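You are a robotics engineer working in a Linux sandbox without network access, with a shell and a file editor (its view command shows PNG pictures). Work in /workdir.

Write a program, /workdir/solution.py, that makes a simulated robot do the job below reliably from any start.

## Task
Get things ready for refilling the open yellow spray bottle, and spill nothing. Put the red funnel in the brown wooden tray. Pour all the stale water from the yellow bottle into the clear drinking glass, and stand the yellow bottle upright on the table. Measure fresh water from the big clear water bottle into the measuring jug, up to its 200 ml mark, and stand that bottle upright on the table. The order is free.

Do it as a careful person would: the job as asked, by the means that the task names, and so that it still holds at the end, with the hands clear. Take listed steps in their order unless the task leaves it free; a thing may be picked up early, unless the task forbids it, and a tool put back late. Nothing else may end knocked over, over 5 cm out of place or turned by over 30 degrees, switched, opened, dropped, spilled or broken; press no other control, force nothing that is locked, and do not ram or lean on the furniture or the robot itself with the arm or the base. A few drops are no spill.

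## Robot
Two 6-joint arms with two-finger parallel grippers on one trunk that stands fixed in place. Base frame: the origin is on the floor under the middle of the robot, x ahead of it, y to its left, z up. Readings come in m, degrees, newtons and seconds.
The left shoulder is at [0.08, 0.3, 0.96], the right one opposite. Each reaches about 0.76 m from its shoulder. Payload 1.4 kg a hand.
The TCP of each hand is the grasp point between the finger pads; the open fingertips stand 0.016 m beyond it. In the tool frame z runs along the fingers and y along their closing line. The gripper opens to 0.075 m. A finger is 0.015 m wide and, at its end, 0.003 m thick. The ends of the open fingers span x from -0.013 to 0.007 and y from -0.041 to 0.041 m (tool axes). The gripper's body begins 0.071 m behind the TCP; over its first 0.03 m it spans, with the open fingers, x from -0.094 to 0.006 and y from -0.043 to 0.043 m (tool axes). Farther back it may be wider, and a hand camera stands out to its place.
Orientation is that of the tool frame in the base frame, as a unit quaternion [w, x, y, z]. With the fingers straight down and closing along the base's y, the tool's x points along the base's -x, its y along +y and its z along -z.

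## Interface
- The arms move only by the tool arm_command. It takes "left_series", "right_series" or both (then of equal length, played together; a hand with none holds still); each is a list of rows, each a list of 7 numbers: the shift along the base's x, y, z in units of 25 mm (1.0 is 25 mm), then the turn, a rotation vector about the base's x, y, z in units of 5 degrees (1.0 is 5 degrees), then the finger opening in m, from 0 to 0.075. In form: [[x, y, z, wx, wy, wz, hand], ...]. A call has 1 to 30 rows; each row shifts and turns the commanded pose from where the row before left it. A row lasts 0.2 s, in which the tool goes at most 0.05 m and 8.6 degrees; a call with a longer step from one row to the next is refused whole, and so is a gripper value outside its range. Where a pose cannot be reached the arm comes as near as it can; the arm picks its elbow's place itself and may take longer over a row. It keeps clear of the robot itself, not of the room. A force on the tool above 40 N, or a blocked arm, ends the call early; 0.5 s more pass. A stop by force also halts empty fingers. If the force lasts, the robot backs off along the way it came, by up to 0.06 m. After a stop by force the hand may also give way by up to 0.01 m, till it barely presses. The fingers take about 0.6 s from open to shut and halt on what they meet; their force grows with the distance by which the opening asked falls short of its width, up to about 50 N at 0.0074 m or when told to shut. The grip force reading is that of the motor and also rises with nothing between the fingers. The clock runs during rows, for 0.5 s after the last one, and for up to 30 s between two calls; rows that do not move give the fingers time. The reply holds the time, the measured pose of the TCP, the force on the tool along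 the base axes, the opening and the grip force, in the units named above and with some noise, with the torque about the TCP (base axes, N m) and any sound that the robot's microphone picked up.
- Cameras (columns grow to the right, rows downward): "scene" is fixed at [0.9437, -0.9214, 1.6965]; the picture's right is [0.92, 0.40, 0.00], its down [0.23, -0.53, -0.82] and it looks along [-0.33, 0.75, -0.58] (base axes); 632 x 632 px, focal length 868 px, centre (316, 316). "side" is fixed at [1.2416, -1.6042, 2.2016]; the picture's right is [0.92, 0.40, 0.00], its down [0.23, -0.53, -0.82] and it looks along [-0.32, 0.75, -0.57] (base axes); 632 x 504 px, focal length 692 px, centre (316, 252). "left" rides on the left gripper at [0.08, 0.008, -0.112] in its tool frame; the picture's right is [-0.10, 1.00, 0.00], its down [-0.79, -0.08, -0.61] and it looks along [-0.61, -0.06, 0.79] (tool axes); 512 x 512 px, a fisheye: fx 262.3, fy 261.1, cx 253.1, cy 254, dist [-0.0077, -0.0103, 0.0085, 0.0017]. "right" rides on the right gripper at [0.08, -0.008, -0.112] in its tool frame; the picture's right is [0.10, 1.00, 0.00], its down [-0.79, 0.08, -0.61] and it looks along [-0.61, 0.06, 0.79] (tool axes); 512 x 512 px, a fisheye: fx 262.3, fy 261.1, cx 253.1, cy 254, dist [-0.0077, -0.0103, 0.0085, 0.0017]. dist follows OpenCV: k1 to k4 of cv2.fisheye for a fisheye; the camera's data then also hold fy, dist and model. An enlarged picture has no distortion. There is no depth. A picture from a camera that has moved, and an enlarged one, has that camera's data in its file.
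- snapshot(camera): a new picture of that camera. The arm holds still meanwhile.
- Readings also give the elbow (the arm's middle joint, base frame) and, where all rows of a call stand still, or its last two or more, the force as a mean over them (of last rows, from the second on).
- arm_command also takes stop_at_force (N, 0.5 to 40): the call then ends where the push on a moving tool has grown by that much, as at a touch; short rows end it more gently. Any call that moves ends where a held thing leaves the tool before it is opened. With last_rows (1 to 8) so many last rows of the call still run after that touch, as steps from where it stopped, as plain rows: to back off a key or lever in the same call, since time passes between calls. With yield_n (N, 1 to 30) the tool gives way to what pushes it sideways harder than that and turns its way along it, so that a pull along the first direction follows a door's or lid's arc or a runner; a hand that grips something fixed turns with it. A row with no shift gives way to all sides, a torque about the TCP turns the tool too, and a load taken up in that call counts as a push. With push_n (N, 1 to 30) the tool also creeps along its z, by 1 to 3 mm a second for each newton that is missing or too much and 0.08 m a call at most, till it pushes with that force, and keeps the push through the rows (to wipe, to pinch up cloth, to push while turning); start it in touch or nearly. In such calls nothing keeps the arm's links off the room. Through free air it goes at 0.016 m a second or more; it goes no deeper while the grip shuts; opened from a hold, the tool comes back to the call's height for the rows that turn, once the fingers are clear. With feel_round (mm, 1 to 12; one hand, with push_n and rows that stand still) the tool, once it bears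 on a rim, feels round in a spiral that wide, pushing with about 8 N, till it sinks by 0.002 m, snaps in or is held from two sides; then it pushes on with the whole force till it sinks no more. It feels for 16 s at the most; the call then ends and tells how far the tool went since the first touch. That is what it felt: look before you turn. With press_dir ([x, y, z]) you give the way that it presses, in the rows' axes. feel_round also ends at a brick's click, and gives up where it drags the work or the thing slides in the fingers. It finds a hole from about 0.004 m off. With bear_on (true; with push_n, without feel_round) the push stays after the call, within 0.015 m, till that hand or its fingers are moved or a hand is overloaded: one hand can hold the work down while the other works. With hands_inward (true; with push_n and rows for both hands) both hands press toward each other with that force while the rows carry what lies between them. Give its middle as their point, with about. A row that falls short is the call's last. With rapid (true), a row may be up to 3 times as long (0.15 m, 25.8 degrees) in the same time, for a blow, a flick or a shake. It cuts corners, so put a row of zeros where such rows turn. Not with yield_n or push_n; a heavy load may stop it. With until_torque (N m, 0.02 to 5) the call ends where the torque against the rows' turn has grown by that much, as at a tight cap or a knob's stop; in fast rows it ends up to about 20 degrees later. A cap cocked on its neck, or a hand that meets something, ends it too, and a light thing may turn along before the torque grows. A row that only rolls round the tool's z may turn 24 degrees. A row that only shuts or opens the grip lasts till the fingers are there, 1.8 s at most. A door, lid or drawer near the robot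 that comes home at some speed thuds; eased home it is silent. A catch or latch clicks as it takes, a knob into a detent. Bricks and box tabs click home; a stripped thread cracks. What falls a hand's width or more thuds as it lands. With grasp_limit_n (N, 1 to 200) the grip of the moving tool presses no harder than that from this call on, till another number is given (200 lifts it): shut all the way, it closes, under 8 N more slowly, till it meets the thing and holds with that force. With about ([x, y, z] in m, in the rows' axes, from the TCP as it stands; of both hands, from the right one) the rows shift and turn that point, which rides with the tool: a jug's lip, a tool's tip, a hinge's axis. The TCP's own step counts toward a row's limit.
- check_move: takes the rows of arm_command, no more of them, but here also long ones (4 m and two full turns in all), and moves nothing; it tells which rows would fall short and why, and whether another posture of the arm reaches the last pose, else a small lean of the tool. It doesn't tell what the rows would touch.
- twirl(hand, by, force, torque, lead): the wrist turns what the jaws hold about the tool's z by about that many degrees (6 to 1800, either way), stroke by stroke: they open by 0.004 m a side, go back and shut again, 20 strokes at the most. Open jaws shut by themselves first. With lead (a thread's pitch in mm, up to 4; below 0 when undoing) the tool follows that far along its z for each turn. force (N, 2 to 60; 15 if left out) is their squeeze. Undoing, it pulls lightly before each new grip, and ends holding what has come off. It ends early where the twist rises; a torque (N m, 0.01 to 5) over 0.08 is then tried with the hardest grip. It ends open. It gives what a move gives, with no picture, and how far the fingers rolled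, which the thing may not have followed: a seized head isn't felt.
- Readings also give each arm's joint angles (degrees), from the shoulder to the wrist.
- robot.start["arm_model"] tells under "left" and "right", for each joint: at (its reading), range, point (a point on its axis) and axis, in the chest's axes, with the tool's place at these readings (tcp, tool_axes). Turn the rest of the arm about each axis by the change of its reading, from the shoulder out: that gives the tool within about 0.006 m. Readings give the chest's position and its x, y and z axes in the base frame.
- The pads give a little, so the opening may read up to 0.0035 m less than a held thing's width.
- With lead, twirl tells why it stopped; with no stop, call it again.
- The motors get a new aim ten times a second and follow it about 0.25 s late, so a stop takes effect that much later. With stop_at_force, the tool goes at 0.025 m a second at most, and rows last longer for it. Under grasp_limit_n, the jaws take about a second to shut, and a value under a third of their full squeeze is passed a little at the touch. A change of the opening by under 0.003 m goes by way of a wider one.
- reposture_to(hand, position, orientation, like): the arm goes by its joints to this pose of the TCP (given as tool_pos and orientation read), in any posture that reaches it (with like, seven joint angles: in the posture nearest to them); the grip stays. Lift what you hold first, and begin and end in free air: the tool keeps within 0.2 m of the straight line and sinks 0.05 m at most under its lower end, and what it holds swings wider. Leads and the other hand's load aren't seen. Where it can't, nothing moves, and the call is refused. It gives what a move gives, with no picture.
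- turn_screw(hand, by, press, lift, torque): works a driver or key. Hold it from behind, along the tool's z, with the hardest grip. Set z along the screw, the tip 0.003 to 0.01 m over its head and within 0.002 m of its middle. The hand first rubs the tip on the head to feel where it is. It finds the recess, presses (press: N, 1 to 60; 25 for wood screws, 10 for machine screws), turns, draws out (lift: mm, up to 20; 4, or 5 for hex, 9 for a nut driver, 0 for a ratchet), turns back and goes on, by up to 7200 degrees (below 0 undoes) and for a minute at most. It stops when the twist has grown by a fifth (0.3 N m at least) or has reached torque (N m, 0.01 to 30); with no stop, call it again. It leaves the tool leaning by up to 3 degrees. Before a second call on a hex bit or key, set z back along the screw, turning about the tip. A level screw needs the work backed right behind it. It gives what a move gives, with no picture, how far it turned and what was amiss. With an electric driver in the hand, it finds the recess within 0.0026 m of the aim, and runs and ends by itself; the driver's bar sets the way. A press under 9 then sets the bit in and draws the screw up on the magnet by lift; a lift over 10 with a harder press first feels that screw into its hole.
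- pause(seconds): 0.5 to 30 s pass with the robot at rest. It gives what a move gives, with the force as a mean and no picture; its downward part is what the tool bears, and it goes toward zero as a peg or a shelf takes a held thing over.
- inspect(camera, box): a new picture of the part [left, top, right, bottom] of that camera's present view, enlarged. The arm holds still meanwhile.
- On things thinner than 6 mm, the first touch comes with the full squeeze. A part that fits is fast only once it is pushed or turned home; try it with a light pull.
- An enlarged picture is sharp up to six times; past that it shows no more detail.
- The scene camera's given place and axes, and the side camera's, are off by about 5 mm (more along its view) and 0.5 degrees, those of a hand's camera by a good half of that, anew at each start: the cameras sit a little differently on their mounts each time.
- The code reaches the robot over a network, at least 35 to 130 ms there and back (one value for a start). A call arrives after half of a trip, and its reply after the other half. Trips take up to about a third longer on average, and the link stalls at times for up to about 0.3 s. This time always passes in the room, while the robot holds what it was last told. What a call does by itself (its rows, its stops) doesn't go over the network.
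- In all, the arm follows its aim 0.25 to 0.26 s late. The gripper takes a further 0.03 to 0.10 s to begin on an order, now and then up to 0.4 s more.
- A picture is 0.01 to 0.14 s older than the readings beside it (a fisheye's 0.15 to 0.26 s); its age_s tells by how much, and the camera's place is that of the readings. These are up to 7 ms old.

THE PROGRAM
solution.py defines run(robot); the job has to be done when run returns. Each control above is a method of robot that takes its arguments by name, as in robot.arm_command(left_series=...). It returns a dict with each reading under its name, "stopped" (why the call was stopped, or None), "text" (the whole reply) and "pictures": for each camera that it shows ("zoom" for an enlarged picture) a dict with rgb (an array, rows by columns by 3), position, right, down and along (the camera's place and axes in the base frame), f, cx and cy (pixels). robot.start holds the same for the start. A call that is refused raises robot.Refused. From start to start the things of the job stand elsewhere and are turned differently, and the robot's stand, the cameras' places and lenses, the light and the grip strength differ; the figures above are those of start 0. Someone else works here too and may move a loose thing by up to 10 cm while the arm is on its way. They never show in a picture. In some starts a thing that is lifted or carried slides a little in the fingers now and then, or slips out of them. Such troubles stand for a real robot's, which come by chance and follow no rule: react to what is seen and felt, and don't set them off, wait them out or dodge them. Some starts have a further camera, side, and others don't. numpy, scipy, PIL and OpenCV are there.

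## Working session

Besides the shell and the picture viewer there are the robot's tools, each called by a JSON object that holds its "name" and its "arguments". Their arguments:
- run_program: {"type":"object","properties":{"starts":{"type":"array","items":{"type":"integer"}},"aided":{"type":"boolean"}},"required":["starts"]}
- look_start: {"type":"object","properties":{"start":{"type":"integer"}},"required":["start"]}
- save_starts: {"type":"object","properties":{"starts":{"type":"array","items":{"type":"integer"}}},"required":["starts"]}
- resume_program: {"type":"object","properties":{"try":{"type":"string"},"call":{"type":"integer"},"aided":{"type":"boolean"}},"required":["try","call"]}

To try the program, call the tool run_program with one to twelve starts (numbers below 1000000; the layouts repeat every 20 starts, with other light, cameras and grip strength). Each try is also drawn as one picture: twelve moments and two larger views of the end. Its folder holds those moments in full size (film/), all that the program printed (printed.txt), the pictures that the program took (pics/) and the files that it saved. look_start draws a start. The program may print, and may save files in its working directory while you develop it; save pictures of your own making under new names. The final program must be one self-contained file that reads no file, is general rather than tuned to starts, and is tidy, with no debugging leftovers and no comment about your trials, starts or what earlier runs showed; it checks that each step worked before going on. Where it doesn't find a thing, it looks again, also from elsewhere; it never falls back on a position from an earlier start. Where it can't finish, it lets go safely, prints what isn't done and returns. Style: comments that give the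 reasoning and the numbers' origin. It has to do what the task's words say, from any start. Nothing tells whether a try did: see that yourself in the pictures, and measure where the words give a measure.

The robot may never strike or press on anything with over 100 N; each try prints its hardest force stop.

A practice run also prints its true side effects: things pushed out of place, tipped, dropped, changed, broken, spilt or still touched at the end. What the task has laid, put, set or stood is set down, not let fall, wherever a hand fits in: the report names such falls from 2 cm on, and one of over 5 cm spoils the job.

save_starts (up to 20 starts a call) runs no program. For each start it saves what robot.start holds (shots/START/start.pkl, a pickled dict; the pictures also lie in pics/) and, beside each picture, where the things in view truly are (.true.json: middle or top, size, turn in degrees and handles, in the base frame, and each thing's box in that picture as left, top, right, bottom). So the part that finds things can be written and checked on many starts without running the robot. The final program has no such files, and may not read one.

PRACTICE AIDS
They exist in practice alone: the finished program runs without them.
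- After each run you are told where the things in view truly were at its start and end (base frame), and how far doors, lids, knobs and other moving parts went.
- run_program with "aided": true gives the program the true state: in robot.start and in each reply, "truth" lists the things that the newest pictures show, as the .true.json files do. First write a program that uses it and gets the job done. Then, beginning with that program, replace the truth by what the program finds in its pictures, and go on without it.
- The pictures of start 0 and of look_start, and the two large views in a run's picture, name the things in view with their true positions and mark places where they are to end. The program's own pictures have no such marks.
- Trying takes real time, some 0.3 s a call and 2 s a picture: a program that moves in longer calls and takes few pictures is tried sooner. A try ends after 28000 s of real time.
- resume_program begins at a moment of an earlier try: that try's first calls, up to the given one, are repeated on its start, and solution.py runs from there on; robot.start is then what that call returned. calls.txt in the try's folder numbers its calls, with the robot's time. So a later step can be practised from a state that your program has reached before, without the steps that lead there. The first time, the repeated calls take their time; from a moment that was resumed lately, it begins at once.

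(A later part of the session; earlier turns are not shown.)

```bash
cd /workdir; ls; wc -l src/*.py; cat dev/build.sh; cat src/p1_geometry.py
```

```text
__pycache__
bak_src_0701
bak_src_0730
bak_src_0850
dev
pics
runs
shots
solution.py
src
start0
view
  333 src/p1_geometry.py
  217 src/p2_room.py
  146 src/p3_plans.py
  220 src/p4_vision.py
  196 src/p5_arm.py
  259 src/p6_eyes.py
   88 src/p7_gauge.py
  321 src/p8_job.py
 1780 total
#!/bin/bash
# build.sh [rec.py [experiment.py ...]]: the program, followed by these development files
cd /workdir/dev
cat ../src/p[0-9]_*.py "$@" > ../solution.py
python -m py_compile ../solution.py
import copy
import itertools
from types import SimpleNamespace

import cv2
import numpy as np
from scipy.linalg import block_diag
from scipy.spatial import ConvexHull
from scipy.spatial.transform import Rotation

# ---------------------------------------------------------------------------
# Geometry. Lengths are metres, except in the tables of shapes (millimetres).
# ---------------------------------------------------------------------------

UP = np.array([0.0, 0.0, 1.0])
TABLE = 0.75  # height of the table top above the floor
SIGN = {"left": 1.0, "right": -1.0}
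OTHER = {"left": "right", "right": "left"}
OPEN = 0.075
rad, deg, norm = np.radians, np.degrees, np.linalg.norm


def unit(v):
    return v / (norm(v, axis=-1, keepdims=True) + 1e-12)


def turn(rotation_vector):
    return Rotation.from_rotvec(rotation_vector).as_matrix()


def rotvec(R):
    return Rotation.from_matrix(R).as_rotvec()


def inverse(R):
    return np.swapaxes(R, -1, -2)


def about(axis, angle):
    """Rotation matrices about coordinate axis 0, 1 or 2."""
    angle = np.asarray(angle, float)
    R = np.zeros(angle.shape + (3, 3))
    i, j = (axis + 1) % 3, (axis + 2) % 3
    R[..., axis, axis] = 1
    R[..., i, i] = R[..., j, j] = np.cos(angle)
    R[..., j, i] = np.sin(angle)
    R[..., i, j] = -np.sin(angle)
    return R


def heading(azimuth):
    return about(2, azimuth)[..., 0]


def combinations(*values):
    """Every combination of the values, as one flat array for each argument."""
    return [a.ravel() for a in np.meshgrid(*values, indexing="ij")]


class Pose:
    """A place p and an orientation R; both may be stacks of many."""

    def __init__(self, p, R=np.eye(3)):
        self.p, self.R = np.array(p, float), np.array(R, float)

    def __matmul__(self, other):
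        return Pose(self.p + (self.R @ other.p[..., None])[..., 0], self.R @ other.R)

    def __getitem__(self, index):
        return Pose(self.p[index], self.R[index])

    def inv(self):
        return Pose(-(inverse(self.R) @ self.p[..., None])[..., 0], inverse(self.R))

    def shifted(self, shift):
        return Pose(self.p + shift, self.R)

    def carry(self, points):
        return self.p[..., None, :] + points @ inverse(self.R)

    def nudge(self, step):
        self.p, self.R = self.p + step[:3], turn(step[3:]) @ self.R

    def step_to(self, other):
        """The nudge that leads to the other pose."""
        return np.r_[other.p - self.p, rotvec(other.R @ self.R.T)]

    def put(self, pose):
        self.p, self.R = pose.p.copy(), pose.R.copy()

    def tilt(self):
        return np.arccos(np.clip(self.R[..., 2, 2], -1, 1))


# The arm, from robot.start["arm_model"]. The joints are: turn, shoulder, elbow,
# wrist pitch, wrist yaw and roll; at zero the arm points straight up.
SHOULDER = np.array([0.02, 0, 0])
UPPER_ARM = np.array([0, 0, 0.264])
FOREARM = np.array([-0.06, 0, 0.245])
WRIST = np.array([0, 0, 0.074])
TOOL = np.array([0.044, 0, 0.1663])
BASE = {side: np.array([0.06, 0.3 * sign, 0.96]) for side, sign in SIGN.items()}
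# The joints' ranges, drawn in where the arm would be straight (elbow 14), the
# wrist singular (yaw 90) or the hand behind the robot.
LOW = rad([-125, -80, 20, -88, -86, -118])
HIGH = rad([125, 118, 175, 88, 86, 118])
STIFFNESS = np.array([80, 80, 80, 10, 10, 10])  # N m per radian, from how the joints lag under a bottle


class Chain:
    """The kinematics of an arm. A posture is what its six motors read.

    errors holds what is wrong with the model: the zeros of the six joints, and a shift and a turn of the base.
    """

    def __init__(self, side, errors=np.zeros(12)):
        self.side, self.errors = side, errors

    @property
    def base(self):
        return Pose(BASE[self.side] + self.errors[6:9], turn(self.errors[9:]))

    def links(self, posture):
        """Poses of the upper arm, the forearm, the wrist, the yaw link and the tool."""
        q, base = posture + self.errors[:6], self.base
        turned = base.R @ about(2, q[..., 0])
        upper, fore, wrist = (turned @ about(1, q[..., 1:k].sum(-1)) for k in (2, 3, 4))
        yawed = wrist @ about(0, q[..., 4])
        rolled = yawed @ about(2, q[..., 5])
        steps = [turned @ SHOULDER, upper @ UPPER_ARM, fore @ FOREARM, wrist @ WRIST, rolled @ TOOL]
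        return [Pose(p, R) for p, R in zip(base.p + np.cumsum(steps, 0), (upper, fore, wrist, yawed, rolled))]

    def forward(self, posture):
        return self.links(posture)[-1]

    def solve(self, tool):
        """Postures for tool poses, elbow up; NaN where out of reach."""
        tool = self.base.inv() @ tool
        w = tool.p - tool.R @ TOOL
        azimuth = np.arctan2(w[..., 1], w[..., 0])
        R = about(2, -azimuth) @ tool.R
        pitch = (np.arctan2(R[..., 0, 2], R[..., 2, 2]) + 0.5) % (2 * np.pi) - 0.5
        yaw = np.arcsin(np.clip(-R[..., 1, 2], -1, 1))
        roll = np.arctan2(R[..., 1, 0], R[..., 1, 1])
        out = np.hypot(w[..., 0], w[..., 1]) - SHOULDER[0] - WRIST[2] * np.sin(pitch)
        up = w[..., 2] - WRIST[2] * np.cos(pitch)
        a, b = norm(UPPER_ARM), norm(FOREARM)
        cos = (out**2 + up**2 - a * a - b * b) / (2 * a * b)
        bend = np.where(np.abs(cos) <= 1, np.arccos(np.clip(cos, -1, 1)), np.nan)
        shoulder = np.arctan2(out, up) - np.arctan2(b * np.sin(bend), a + b * np.cos(bend))
        elbow = bend + np.arctan2(-FOREARM[0], FOREARM[2])
        return np.stack([azimuth, shoulder, elbow, pitch - shoulder - elbow, yaw, roll], -1) - self.errors[:6]

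    def slopes(self, posture, part):
        """How a part that rides on the tool shifts and turns with each of the errors."""
        pose = self.forward(posture) @ part
        return np.transpose([pose.step_to(Chain(self.side, self.errors + small).forward(posture) @ part) / 1e-5
                             for small in 1e-5 * np.eye(12)])

    def sag(self, posture, load):
        """How far the joints give for each newton of a load; its water runs toward the middle as it is tipped."""
        held = self.forward(posture[..., None, :]) @ load
        nudged = self.forward(posture[..., None, :] + 1e-4 * np.eye(6)) @ load
        centre = load.shape.height * np.interp(held.tilt(), rad([55, 90]), (0.2, 0.42))
        sinks = (held.p - nudged.p)[..., 2] + centre * (held.R - nudged.R)[..., 2, 2]
        return sinks / 1e-4 / STIFFNESS


def leeway(q):
    """How far the joints are from the ends of their ranges, in radians."""
    return np.nan_to_num(np.minimum(q - LOW, HIGH - q).min(-1), nan=-1)


def pointing(azimuth, dip):
    """Tool orientation with the fingers toward azimuth, dipped under the level."""
    return about(2, azimuth) @ about(1, np.pi / 2 + dip)


# ---------------------------------------------------------------------------
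# The shapes of the things, measured from enlarged pictures of them.
# ---------------------------------------------------------------------------

EDGE, RIDGE = 0, 1  # an outline shows as a step in colour, a clear rim as a bright line


def facing(points, tangents, eye, outward):
    """Normals of a curve that lie across the line of sight."""
    n = unit(np.cross(tangents, points - eye))
    return n * np.sign((n * outward).sum(-1, keepdims=True) + 1e-12)


def circle(z, r, eye, gap):
    spokes = heading(np.linspace(-np.pi, np.pi, max(12, int(2 * np.pi * r / gap)), endpoint=False))
    points = spokes * r + UP * z
    return points, facing(points, np.cross(UP, spokes), eye, spokes)


def segment(a, b, eye, outward, gap):
    n = int(norm(b - a) / gap) + 1
    points = a + (b - a) * ((np.arange(n) + 0.5) / n)[:, None]
    return points, facing(points, b - a, eye, outward)


class Lathe:
    """A body of revolution, given as (height, radius) pairs."""

    def __init__(self, profile, rim=False):
        self.z, self.r = np.array(profile, float).T / 1000
        self.height, self.rim = self.z[-1], rim

    def radius(self, z):
        return np.interp(z, self.z, self.r)

    def outline(self, eye, gap):
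        """Points of the silhouette seen from eye, their normals and their kinds."""
        away, azimuth = np.hypot(eye[0], eye[1]) + 1e-9, np.arctan2(eye[1], eye[0])
        lean = np.arctan2(-np.diff(self.r), np.diff(self.z))
        length = np.append(0, np.cumsum(np.hypot(np.diff(self.r), np.diff(self.z))))
        s = np.arange(gap / 2, length[-1], gap)
        z, r, a = np.interp(s, length, self.z), np.interp(s, length, self.r), lean[np.searchsorted(length, s) - 1]
        cos = (r - np.tan(a) * (eye[2] - z)) / away  # where the line of sight grazes the wall
        k = np.abs(cos) < 1
        parts = [(z[k], r[k], sign * np.arccos(cos[k]), a[k]) for sign in (1, -1)]
        bounds = np.r_[-np.pi / 2, lean, np.pi / 2]
        for z, r, below, above in zip(self.z, self.r, bounds[:-1], bounds[1:]):  # and its corners
            if above > below:
                psi = np.linspace(-np.pi, np.pi, max(12, int(2 * np.pi * r / gap)), endpoint=False)
                a = np.arctan((r - away * np.cos(psi)) / (eye[2] - z + 1e-9))
                k = (a > below) & (a < above)
                parts.append((np.full(k.sum(), z), np.full(k.sum(), r), psi[k], a[k]))
        z, r, psi, a = (column[:, None] for column in np.concatenate(parts, 1))
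        spokes = heading(psi[:, 0] + azimuth)
        points, normals = spokes * r + UP * z, spokes * np.cos(a) + UP * np.sin(a)
        levels, sight = np.linspace(0, self.height, 40), points - eye
        passing = eye[:2] + sight[:, None, :2] * ((levels - eye[2]) / (sight[:, 2:] + 1e-9))[..., None]
        k = (norm(passing, axis=-1) > self.radius(levels) - 0.0005).all(1)  # not hidden by the body
        pieces = [(points[k], normals[k], EDGE)]
        if self.rim:
            pieces.append((*circle(self.height - 0.001, self.r[-1] - 0.0012, eye, gap), RIDGE))
        return pieces

    def balls(self):
        """Spheres (x, y, z, radius) that fill it: a row along the axis and a ring at the foot."""
        z = np.linspace(0.75 * self.r.max(), self.height - self.r[-1] / 2, int(self.height / 0.022))
        ring = heading(rad(np.arange(0, 360, 60))) * (self.radius(0.012) - 0.014) + UP * 0.014
        return np.vstack([np.c_[0 * z, 0 * z, z, self.radius(z)], np.c_[ring, np.full(6, 0.015)]])


class Jug(Lathe):
    """The rim bulges by 12 mm to a spout; the handle is a flat rod, 11 by 18 mm, across from it."""

    def outline(self, eye, gap):
        (points, normals, _), (rim, across, _) = super().outline(eye, gap)
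        from_spout = np.abs(np.arctan2(rim[:, 1], -rim[:, 0]))
        rim = rim + unit(rim * [1, 1, 0]) * 0.012 * np.exp(-(from_spout[:, None] / rad(20)) ** 1.6)
        round_part = (points[:, 2] < 0.11) | (points[:, 0] > -0.045)
        pieces = [(points[round_part], normals[round_part], EDGE), (rim, across, RIDGE)]
        side = unit(np.cross(UP, eye - (0.094, 0, 0)))
        for out in (side, -side):
            edge = out * norm(side * (0.0055, 0.009, 0))
            pieces.append((*segment(edge + (0.093, 0, 0.035), edge + (0.095, 0, 0.115), eye, out, gap), EDGE))
        return pieces


class Hull:
    """A convex body, given as boxes (x range, y range, heights) that it wraps."""

    def __init__(self, *boxes):
        self.corners = np.array([c for box in boxes for c in itertools.product(*box)], float) / 1000
        self.hull, self.height = ConvexHull(self.corners), self.corners[:, 2].max()

    def outline(self, eye, gap):
        front = self.hull.equations @ np.append(eye, 1) > 0
        pieces = []
        for face, k in itertools.product(np.flatnonzero(front), range(3)):
            if not front[self.hull.neighbors[face, k]]:
                a, b = self.corners[np.delete(self.hull.simplices[face], k)]
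                pieces.append((*segment(a, b, eye, a - self.corners.mean(0), 2 * gap), EDGE))
        return pieces


class Fingers:
    """The two edges of each open finger that its hand's camera sees, in the tool frame."""

    EDGES = np.array([[(-9.1, 37.3, 10), (-34.3, 37.3, -28)], [(3.5, 42.1, 8), (11.3, 47.3, -36)]]) / 1000

    def outline(self, eye, gap):
        pieces = []
        for mirror, (a, b) in itertools.product(((1, 1, 1), (1, -1, 1)), self.EDGES):
            outward = ((a + b) / 2 - self.EDGES.mean((0, 1))) * mirror
            pieces.append((*segment(a * mirror, b * mirror, eye, outward, gap / 2), EDGE))
        return pieces


SHAPES = {
    "fingers": Fingers(),
    "funnel": Lathe([(0, 40), (2, 39), (4, 36.8), (10, 35), (16, 32), (22, 28), (28, 22.3), (33, 16.2),
                     (37, 10.7), (41, 7.3), (50, 6), (63.5, 4.6)]),
    "yellow bottle": Lathe([(0, 29), (3, 34.5), (8, 38.5), (16, 40.3), (28, 39.8), (45, 37.8), (70, 33.5),
                            (100, 27.3), (118, 23), (128, 19.5), (134, 15), (138, 12.3), (154, 12.3)]),
    "big bottle": Lathe([(0, 25), (4, 31), (12, 36.3), (25, 39), (135, 39), (155, 38.2), (170, 36.8),
                         (180, 34.9), (190, 33.7), (200, 34.4), (212, 36.1), (228, 37.8), (245, 37.4),
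                         (260, 34.2), (275, 27.5), (286, 20.4), (294, 14), (316, 12.5)]),
    "glass": Lathe([(0, 35), (92, 39.5)], rim=True),
    "jug": Jug([(0, 49.7), (145, 60)], rim=True),
    "tray": Hull([(-158, 158), (-107, 107), [0]], [(-159, 159), (-110, 110), [46]], [(-160, 160), (-45, 45), [62]]),
    "beam": Hull([(-77.6, 162.5), (-432, 432), (794, 857)]),  # the robot's own cross beam
}
TRAY_FLOOR = 0.009
TRAY_INSIDE = np.array([0.144, 0.094])  # half length and half width


class Thing(Pose):
    """A shape in a pose: the origin is the middle of its foot, a jug's handle is along x."""

    def __init__(self, name, p, R=np.eye(3)):
        super().__init__(p, R)
        self.name, self.shape = name, SHAPES[name]

    def at(self, pose):
        moved = copy.copy(self)
        moved.put(pose)
        return moved

    def balls(self):
        balls = self.shape.balls()
        return self.carry(balls[:, :3]), balls[:, 3]

    def contour(self, eye, gap=0.005):
        pieces = self.shape.outline((eye - self.p) @ self.R, gap)
        points, normals = (np.vstack([piece[k] for piece in pieces]) for k in (0, 1))
        kinds = np.concatenate([np.full(len(piece[0]), piece[2]) for piece in pieces])
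        return self.carry(points), normals @ self.R.T, kinds
```

```bash
cd /workdir; cat src/p8_job.py
```

```text
# ---------------------------------------------------------------------------
# The job.
# ---------------------------------------------------------------------------

TASKS = {
    "funnel": "putting the funnel in the tray",
    "yellow bottle": "emptying the yellow bottle into the glass and standing it up",
    "big bottle": "measuring 200 ml into the jug and standing the big bottle up",
}
LEG = 0.22  # of a way, after which the things are looked at again
WANTED = millilitres(MARK)
# The big bottle is a third full: its water reaches the lip when it lies about level. From there each degree
# lets out 55 ml (its 27 by 7.5 cm surface, tipped about the lip), and the rest drains in about 5.5 s.
BRINK, ML_PER_DEGREE, DRAIN = rad(86), 55, 5.5
REACTION = 1.6  # s: a picture's age, half the time to the next one, tipping back, and the water's fall


class Job:
    def __init__(self, robot):
        self.robot = robot
        self.arms = {side: Arm(robot, side) for side in SIGN}
        self.room = Room()
        self.eyes = Eyes(robot, self.arms, self.room)
        self.homes = {}  # where each thing was picked up
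        self.wetted, self.poured = set(), set()  # the bottles whose pouring has begun, and is complete

    # Getting about

    def rise(self, arm):
        """Go straight up out of the things, leaning the hand only as far as its wrist asks."""
        tool, leans = arm.tool, rad(np.arange(60))
        turns = turn(np.cross(heading(arm.posture[0]), UP) * leans[:, None]) @ tool.R
        path = []
        for z in np.arange(tool.p[2] + 0.02, 1.16, 0.02):
            options = arm.solve(Pose(np.tile([*tool.p[:2], z], (len(leans), 1)), turns))
            path.append(options[np.argmax(options[:, 3] < rad(82))])
        if path:
            arm.play(np.array(path))

    def way(self, arm, goal):
        self.room.arms = {side: each.balls() for side, each in self.arms.items()}
        pour = POURS.get(arm.load and arm.load.name)
        most_tilt = max(pour.tilts[0], arm.held.tilt()) + rad(4) if pour else np.pi
        return route(self.room, arm, arm.posture, goal, max(arm.width, arm.opening), arm.load, most_tilt)

    def go(self, arm, *goals):
        """Travel to the first of these postures to which a way is free; returns its number.

        The things are looked at after each leg, and the hand's true pose is found before the last one.
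        """
        for number, goal in enumerate(goals):
            path = self.way(arm, goal)
            if path is not None:
                break
        else:
            raise Trouble(f"no free way for the {arm.side} arm")
        stops = [q for a, b in zip(path, path[1:]) for q in np.linspace(a, b, int(travel(a, b) / LEG) + 2)[1:]]
        before = ([path[0]] + stops)[-2]
        tight = self.room.gap(arm, goal, arm.width, arm.load) < 0.05
        if tight and travel(before, goal) > 0.1:
            stops.insert(-1, goal + (before - goal) * 0.06 / travel(before, goal))
        arm.trim = arm.trim / 2
        for q in stops[:-1]:
            arm.step(q, pace=1 if arm.load is None else 0.7)
            unsure = arm.blur(goal) > 0.006 or tight and q is stops[-2]
            self.eyes.review(*([arm.side] if unsure else []))
        arm.step(goal, pace=0.7)
        return number

    def park(self, arm):
        if travel(arm.posture, PARK[arm.side]) > 0.08:
            self.go(arm, PARK[arm.side])

    def persist(self, action, *args):
        """Do something, and plan it anew whenever a thing turns out to have been moved."""
        for _ in range(5):
            try:
                return action(*args)
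            except Moved as news:
                print(f"Planning anew: {news}.")
                self.find_missing()
        raise Trouble("the things do not stay in place")

    def find_missing(self):
        """Look for things that are not where they were, also with a free hand from other places."""
        lookouts = [(arm, PARK[side] + rad(change) * [SIGN[side], 1, 1, 1, SIGN[side], SIGN[side]])
                    for change in ([0] * 6, [-40, 10, -10, 5, 0, -45], [25, 15, -20, 5, -5, -45])
                    for side, arm in self.arms.items() if arm.load is None]
        for arm, posture in lookouts:
            if not self.room.missing:
                return
            for q in (self.way(arm, posture) or [])[1:]:
                arm.glide(q, pace=0.7, rest=1)
            self.eyes.seek(self.eyes.look_round())

    # Taking and putting down

    def take(self, name):
        """Pick a thing up in a way that suits its use; returns the arm."""
        if self.room.missing & {name, POURS[name].into if name in POURS else "tray"}:
            raise Trouble("not all that it takes was found")
        ways = plans(self.room, self.arms, name)
        if not ways:
            raise Trouble(f"neither arm can take and use the {name}")
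        ways = [plan for plan in ways if plan.arm is ways[0].arm][:4]
        arm, grip = ways[0].arm, GRIPS[name]
        self.park(self.arms[OTHER[arm.side]])
        arm.opening = grip.opening
        plan = ways[self.go(arm, *(plan.q[3] for plan in ways))]
        thing = self.room.things[name]
        stand = Pose(thing.p, about(2, plan.azimuth))
        goal = stand @ plan.load.inv()
        way = way_in(name, goal) * grip.standoff
        try:
            for share in (1, 0.5, 0):
                self.sight(arm, thing)
                if share < 1:
                    arm.settle(arm.reach(goal.shifted(-way * (share + 0.5))), 0.003)
                arm.slide(goal.shifted(-way * share))
            self.sight(arm, thing)
            arm.settle(arm.reach(goal), 0.002)
            arm.grip(0)
            if abs(arm.width - grip.width) > 0.009:
                raise Trouble(f"the fingers did not close on the {name}")
        except Trouble:
            arm.grip(grip.opening)
            arm.slide(goal.shifted(-way))
            raise
        arm.load, self.homes[name] = thing.at(arm.tool.inv() @ stand), stand
        arm.weight = grip.weight - (POURS[name].water if name in self.poured else 0)
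        del self.room.things[name]
        arm.step(arm.reach(goal.shifted(UP * 0.02)), 0.3)
        arm.step(plan.q[-1])
        return arm

    def sight(self, arm, thing):
        """Find the hand's true pose, and make sure that the thing before it has stayed in place."""
        if not confirmed([self.eyes.look(arm.side)], thing):
            self.eyes.review()
        if arm.blur(arm.posture) > 0.005:
            raise Trouble(f"the {arm.side} hand's camera does not tell where it is")

    def inspect_load(self, arm):
        """Look over the things, the hand and what it holds with every camera; returns the views."""
        views = self.eyes.review(*self.eyes.fixed, *SIGN)
        self.eyes.locate_load(arm, views + self.eyes.close_ups(views, arm.held))
        return views

    def put(self, arm):
        """Set the held thing down where it belongs, let go and draw the hand back."""
        name, grip = arm.load.name, GRIPS[arm.load.name]
        self.park(self.arms[OTHER[arm.side]])
        self.room.arms = {side: each.balls() for side, each in self.arms.items()}
        ways = (tray_places if name == "funnel" else table_places)(self.room, arm, arm.load, self.homes[name])
        ways = sorted(ways, key=lambda way: 0.15 * travel(arm.posture, way.q[-1]) - way.value)[:4]
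        place = ways[self.go(arm, *(way.q[-1] for way in ways))].pose
        self.inspect_load(arm)
        goal = place @ arm.load.inv()
        arm.slide(goal.shifted(UP * 0.02))
        arm.lower(goal)
        arm.weight, arm.trim = 0, np.zeros(6)
        arm.glide(arm.posture, 0.3, rest=1)  # hand the weight over, or the arm would spring up as it lets go
        thing, arm.load = arm.held, None
        self.room.things[name] = thing = thing.at(Pose([*thing.p[:2], place.p[2] - thing.shape.r.max() * np.sin(place.tilt())]))
        arm.grip(grip.opening)
        goal = goal.shifted((thing.p - place.p) * [1, 1, 0])
        self.eyes.look(arm.side)
        arm.settle(arm.reach(goal), 0.003)
        arm.slide(goal.shifted(-way_in(name, goal) * grip.standoff))
        views = [self.eyes.look(camera) for camera in [arm.side, *self.eyes.fixed]]
        fit([(view, thing) for view in views], {thing: standing_slack(thing, 0.01)}, 0.012)

    # Pouring

    def pour(self, arm):
        """Bring the bottle over its vessel with the other hand watching, pour, and tip it back."""
        name, watcher = arm.load.name, self.arms[OTHER[arm.side]]
        pour = POURS[name]
        vessel = self.room.things[pour.into]
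        self.park(watcher)
        self.room.arms = {watcher.side: watcher.balls()}
        ways = sorted(pours(self.room, arm, arm.load), key=lambda way: 0.15 * travel(arm.posture, way.q[0]) - way.value)[:4]
        way = ways[self.go(arm, *(way.q[0] for way in ways))]

        def lean(tilt):
            return arm.reach(pour_path(arm.load, vessel, *way.style, np.array([tilt])))[0]

        self.inspect_load(arm)
        pouring = [body(arm, q, arm.width, arm.load) for q in way.q]
        self.go(watcher, *watch_posts(self.room, watcher, vessel, pouring)[:4])
        try:
            for tilt in np.linspace(pour.tilts[0], BRINK - rad(3), 4):
                arm.step(lean(tilt), 0.4)
            views = [view for view in self.inspect_load(arm) if view.name != arm.side]
            if not confirmed(views + self.eyes.close_ups(views, vessel), vessel) and belief(views, vessel)[0] < LIKELY:
                raise Trouble(f"the {vessel.name} can't be seen under the bottle")
            arm.settle(lean(BRINK - rad(2)), 0.003)
            gauge = Gauge(self.eyes, views, vessel, pouring[-2], name not in self.wetted)
            self.wetted.add(name)
            (self.empty if name == "yellow bottle" else self.measure)(arm, lean, gauge)
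            self.poured.add(name)
            arm.weight -= pour.water
        finally:
            for tilt in pour.tilts[::-1]:
                if arm.load is not None and tilt < arm.held.tilt() - rad(3):
                    arm.glide(lean(tilt), 0.7)

    def empty(self, arm, lean, gauge):
        """Tip the bottle slowly till its shoulder slopes down, and wait till the glass fills no more."""
        most = POURS[arm.load.name].tilts[-1]
        for tilt in np.linspace(rad(91), most, 10):
            arm.step(lean(tilt), 0.2)
        level = None
        for _ in range(4):
            self.robot.pause(seconds=2)
            before, level = level, gauge.read(2)
            if None not in (before, level) and abs(level - before) < 0.001 and arm.held.tilt() > most - rad(6):
                return
        raise Trouble("the water was not seen to come to rest in the glass")

    def measure(self, arm, lean, gauge):
        """Pour up to the mark. Waves blur the level, so it is read again at rest, and topped up if low."""
        tilt = BRINK
        for _ in range(5):
            tilt = self.trickle(arm, lean, gauge, tilt) - rad(1)
            arm.glide(lean(tilt - rad(7)))
            self.robot.pause(seconds=3)
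            level = gauge.read()
            if level is None:
                raise Trouble("no water is seen in the jug")
            self.amount = millilitres(level)
            if self.amount > WANTED - 6:
                return
        raise Trouble("the water in the jug stays under the mark")

    def trickle(self, arm, lean, gauge, tilt):
        """Tip the bottle bit by bit, so that the stream thins out as the water nears the mark."""
        readings, misses = [], 0
        while tilt < POURS[arm.load.name].tilts[-1] and misses < 3:
            arm.glide(lean(tilt), 0.5)
            self.robot.pause(seconds=0.5 if readings else 1)
            level = gauge.read(2)
            if level is None:
                misses += bool(readings)
                tilt += rad(0.4) * (not readings)
                continue
            readings, misses = readings[-3:] + [(arm.time, millilitres(level))], 0
            times, amounts = np.array(readings).T
            flow, amount = np.polyfit(times - arm.time, amounts, 1) if len(readings) > 2 else (0, amounts[-1])
            if amount + flow * REACTION > WANTED:
                break
            lacking = WANTED + 10 - amount - max(flow, 0) * DRAIN
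            tilt += rad(np.clip(0.4 * lacking / ML_PER_DEGREE, 0, 0.3))
        return tilt

    # The whole

    def prepare(self):
        for arm in self.arms.values():
            self.rise(arm)
        for side, arm in self.arms.items():
            arm.glide(PARK[side], rest=2)
        views = self.eyes.survey()
        self.eyes.seek(views)
        self.find_missing()
        if "tray" in self.room.things:
            self.eyes.map_table(views)

    def done(self, name):
        thing, tray = self.room.things.get(name), self.room.things.get("tray")
        if thing is None or name in self.room.missing:
            return False
        if name in POURS:
            return name in self.poured
        return tray is not None and (np.abs((thing.p - tray.p) @ tray.R)[:2] < TRAY_INSIDE - 0.025).all()

    def do(self, name):
        arm = self.persist(self.take, name)
        self.persist(self.inspect_load, arm)
        if name in POURS:
            self.persist(self.pour, arm)
        self.persist(self.put, arm)

    def clear_hands(self):
        """Set down whatever is held, and park both arms."""
        for arm in self.arms.values():
            if arm.load is not None:
                self.persist(self.put, arm)
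        for arm in self.arms.values():
            self.persist(self.park, arm)
        self.find_missing()
        self.persist(self.eyes.review)

    def attempt(self, action, *args):
        try:
            action(*args)
        except Exception as trouble:  # whatever it was, the hands still have to be cleared
            print(f"Trouble: {trouble}.")
            if isinstance(trouble, Dropped):
                thing = trouble.thing
                self.room.things[thing.name] = thing.at(Pose([*thing.p[:2], TABLE]))
                self.room.missing.add(thing.name)
                trouble.arm.grip(OPEN)
            return False
        return True


def run(robot):
    job = Job(robot)
    job.attempt(job.prepare)
    for _ in range(3):
        for name in TASKS:
            if not job.done(name) and not job.attempt(job.do, name):
                job.attempt(job.clear_hands)
        job.attempt(job.clear_hands)
        if all(map(job.done, TASKS)):
            break
    for name, task in TASKS.items():
        print(f"{'Done' if job.done(name) else 'Not done'}: {task}.")
```

```bash
cd /workdir; cat src/p5_arm.py
```

```text
# ---------------------------------------------------------------------------
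# Moving an arm, and learning from its camera where it truly is.
# ---------------------------------------------------------------------------

TIPS = Pose((0, 0, 0))
# The sizes of a chain's errors. The hand is said to be 2 to 6 degrees off, and most of that lies in the wrist.
ERRORS = np.r_[rad([0.3, 0.7, 0.3, 3, 3, 3]), 0.03, 0.03, 0.03, rad([0.8, 1.3, 0.8])]
SQUEEZE = 40  # N; from about 55 N on the thin wall of the big bottle cracks
# Under more than this (N) the soft wrist hangs so far behind its command that rows end as "blocked".
# Moves by the joints don't, so the big bottle is carried by those, in short steps.
HEAVY = 1.5
DRIFT = np.r_[rad([0.4, 0.3, 0.3, 0.25, 0.25, 0.25]), np.zeros(6)]  # of the errors, by play and sag over a metre's way


class Trouble(Exception):
    """A step did not work out; the job may be tried again from where things stand."""


class Moved(Trouble):
    """A thing is no longer where the plan had it."""


class Dropped(Trouble):
    """The held thing has left the fingers."""

    def __init__(self, arm):
        super().__init__(f"the {arm.load.name} has slipped out of the fingers")
        self.arm, self.thing = arm, arm.held


class Arm(Chain):
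    def __init__(self, robot, side):
        super().__init__(side)
        self.robot, self.opening, self.load = robot, OPEN, None
        self.weight = 0  # as much of the load as the arm bears
        self.trim = np.zeros(6)  # what the soft joints must be told beyond where they are to go
        self.read(robot.start)
        self.told = self.posture  # the posture last commanded
        seen = self.tool.inv() @ camera_pose(robot.start["pictures"][side])
        self.mount = Pose((0.08, 0.008 * SIGN[side], -0.112), seen.R)
        # The covariance of the errors; however the hand is turned, its tips start within millimetres of the reading.
        self.doubt = np.diag(ERRORS**2)
        self.narrow(self.slopes(self.posture, TIPS), np.diag([1, 1, 1, 0, 0, 0]) / 0.003**2)
        self.first_doubt = self.doubt

    def read(self, reply):
        """The seven angles of a reply hold one idle joint, and are mirrored on the left."""
        self.angles, self.width, self.time = reply[self.side + "_joint angles"], reply[self.side + "_gripper_width"], reply["time"]
        a, mirror = rad(self.angles), -SIGN[self.side]
        self.posture = np.array([mirror * a[0], a[1], a[3], a[4], mirror * (a[5] - np.pi / 2), mirror * a[6]])

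    def note(self, reply):
        before = self.posture
        self.read(reply)
        self.doubt = self.doubt + np.diag(DRIFT**2) * (travel(before, self.posture) + 0.02)

    def slack(self, part, posture, doubt):
        """The covariance of the pose of a part that rides on the tool."""
        slopes = self.slopes(posture, part)
        return slopes @ doubt @ slopes.T

    def blur(self, posture):
        """How far off the fingertips may be in a posture."""
        return np.sqrt(np.trace(self.slack(TIPS, posture, self.doubt)[:3, :3]))

    def narrow(self, slopes, firmness):
        """The Kalman filter's update of the doubt."""
        doubt = np.linalg.inv(np.linalg.inv(self.doubt) + slopes.T @ firmness @ slopes)
        self.doubt = (doubt + doubt.T) / 2

    def learn(self, camera, firmness):
        """Take on the likeliest errors that put the hand's camera where it was found to be."""
        before = self.errors
        for _ in range(3):
            slopes = self.slopes(self.posture, self.mount)
            miss = (self.tool @ self.mount).step_to(camera) + slopes @ (self.errors - before)
            slack = slopes @ self.doubt @ slopes.T + 1e-9 * np.eye(6)
            self.errors = before + self.doubt @ slopes.T @ np.linalg.solve(slack, miss)
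        self.narrow(slopes, firmness / 3)  # neighbouring points of an outline err alike

    @property
    def tool(self):
        return self.forward(self.posture)

    @property
    def held(self):
        return self.load.at(self.tool @ self.load)

    def balls(self):
        return body(self, self.posture, self.width, self.load)

    def give(self, posture):
        """How far the joints give under what the arm bears."""
        return self.weight * self.sag(posture, self.load) if self.weight else 0

    def play(self, postures):
        """Command these postures, one for each row."""
        poses = Chain(self.side).forward(np.vstack([self.told, postures]))
        turns = deg(rotvec(poses.R[1:] @ inverse(poses.R[:-1])))
        rows = np.c_[np.diff(poses.p, axis=0) / 0.025, turns / 5, np.full(len(turns), self.opening)]
        self.arrive(self.robot.arm_command(**{self.side + "_series": rows.tolist()}, grasp_limit_n=SQUEEZE), postures[-1])

    def by_joints(self, posture):
        """Command a posture outright; returns the reply, or None if it is refused."""
        tool = Chain(self.side).forward(posture)
        quaternion = np.roll(Rotation.from_matrix(tool.R).as_quat(), 1).tolist()
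        try:
            return self.robot.reposture_to(hand=self.side, position=tool.p.tolist(), orientation=quaternion, like=self.angles)
        except self.robot.Refused:
            return None

    def arrive(self, reply, told):
        """Take in the reply to a move, and check that the load is still there and that nothing was met."""
        width = self.width
        self.note(reply)
        if self.load is not None and self.width < width - 0.005:
            self.note(self.robot.pause(seconds=1))  # the jaws may be on their way to shut
        if self.load is not None and self.width < GRIPS[self.load.name].width / 3:
            dropped, self.load, self.weight = Dropped(self), None, 0
            self.regain(self.posture)
            raise dropped
        if reply["stopped"]:
            self.regain(self.told)
            raise Trouble(f"the {self.side} arm was stopped: {reply['stopped']}")
        self.told = told

    def regain(self, told):
        """A stop leaves the command wherever the tool then was; a move by the joints makes it known again."""
        reply = self.by_joints(told)
        if reply:
            self.note(reply)
        self.told = told if reply and not reply["stopped"] else self.posture - self.give(self.posture)

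    def glide(self, goal, pace=1.0, rest=0):
        """Go to a posture in a straight line of the joints, easing in and out so that water stays calm."""
        start = self.told
        end = np.clip(goal + self.trim - self.give(goal), LOW + 0.005, HIGH - 0.005)
        poses = self.forward(np.linspace(start, end, 21))
        shift = norm(np.diff(poses.p, axis=0), axis=1).max() * 20
        swing = max(norm(rotvec(poses.R[1:] @ inverse(poses.R[:-1])), axis=1).max() * 20, np.abs(end - start).max())
        steps = max(shift / 0.045, swing / rad(8)) / pace  # a row may go 0.05 m and 8.6 degrees
        if self.weight > HEAVY:
            for told in np.linspace(start, end, int(steps) + 2)[1:]:
                reply = self.by_joints(told)
                if reply:
                    self.arrive(reply, told)
                else:
                    self.play(np.linspace(self.told, told, 4)[1:])
            return
        calls = int(steps / 16) + 1  # easing takes pi / 2 times the rows, and a call has 30 at most
        ease = (1 - np.cos(np.linspace(0, np.pi, int(np.pi / 2 * steps / calls) + 2)[1:])) / 2
        for k in range(calls):
            shares = (k + np.append(ease, np.ones(rest * (k == calls - 1)))) / calls
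            self.play(start + (end - start) * shares[:, None])

    def step(self, goal, pace=0.5):
        """Go to a posture near by, and learn from what is left over for the next step."""
        self.glide(goal, pace, rest=1)
        self.trim = np.clip(self.trim + 0.7 * (goal - self.posture), -rad(4), rad(4))

    def settle(self, goal, within=0.0015):
        for _ in range(4):
            self.step(goal)
            left = self.forward(goal).inv() @ self.tool
            if norm(left.p) < within and norm(rotvec(left.R)) < within * 10:
                return

    def reach(self, tool):
        """The posture for a tool pose."""
        q = self.solve(tool)
        if leeway(q).min() < -rad(1):
            raise Trouble(f"a pose is out of the {self.side} arm's reach")
        return q

    def slide(self, goal, stride=0.02):
        """Take the tool to a pose along a straight line, in strides that correct one another."""
        start = self.tool
        for share in np.linspace(0, 1, int(norm(goal.p - start.p) / stride) + 2)[1:]:
            R = turn(rotvec(goal.R @ start.R.T) * share) @ start.R
            self.step(self.reach(Pose(start.p + (goal.p - start.p) * share, R)))

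    def lower(self, goal):
        """Go down toward a pose, and a little beyond it, till the load stands and the hand sinks no more."""
        lags = []
        for height in np.arange(self.tool.p[2] - goal.p[2] - 0.004, -0.024, -0.004):
            self.glide(self.reach(goal.shifted(UP * height)), rest=1)
            lags.append(self.tool.p[2] - goal.p[2] - height)
            if lags[-1] > lags[0] + 0.005 and lags[-1] > lags[-2] + 0.0025:
                return

    def grip(self, opening):
        self.opening = opening
        self.play(np.tile(self.told, (5, 1)))
        self.doubt = self.doubt + np.diag(DRIFT**2) * 0.3  # a load that comes or goes bends the arm
```

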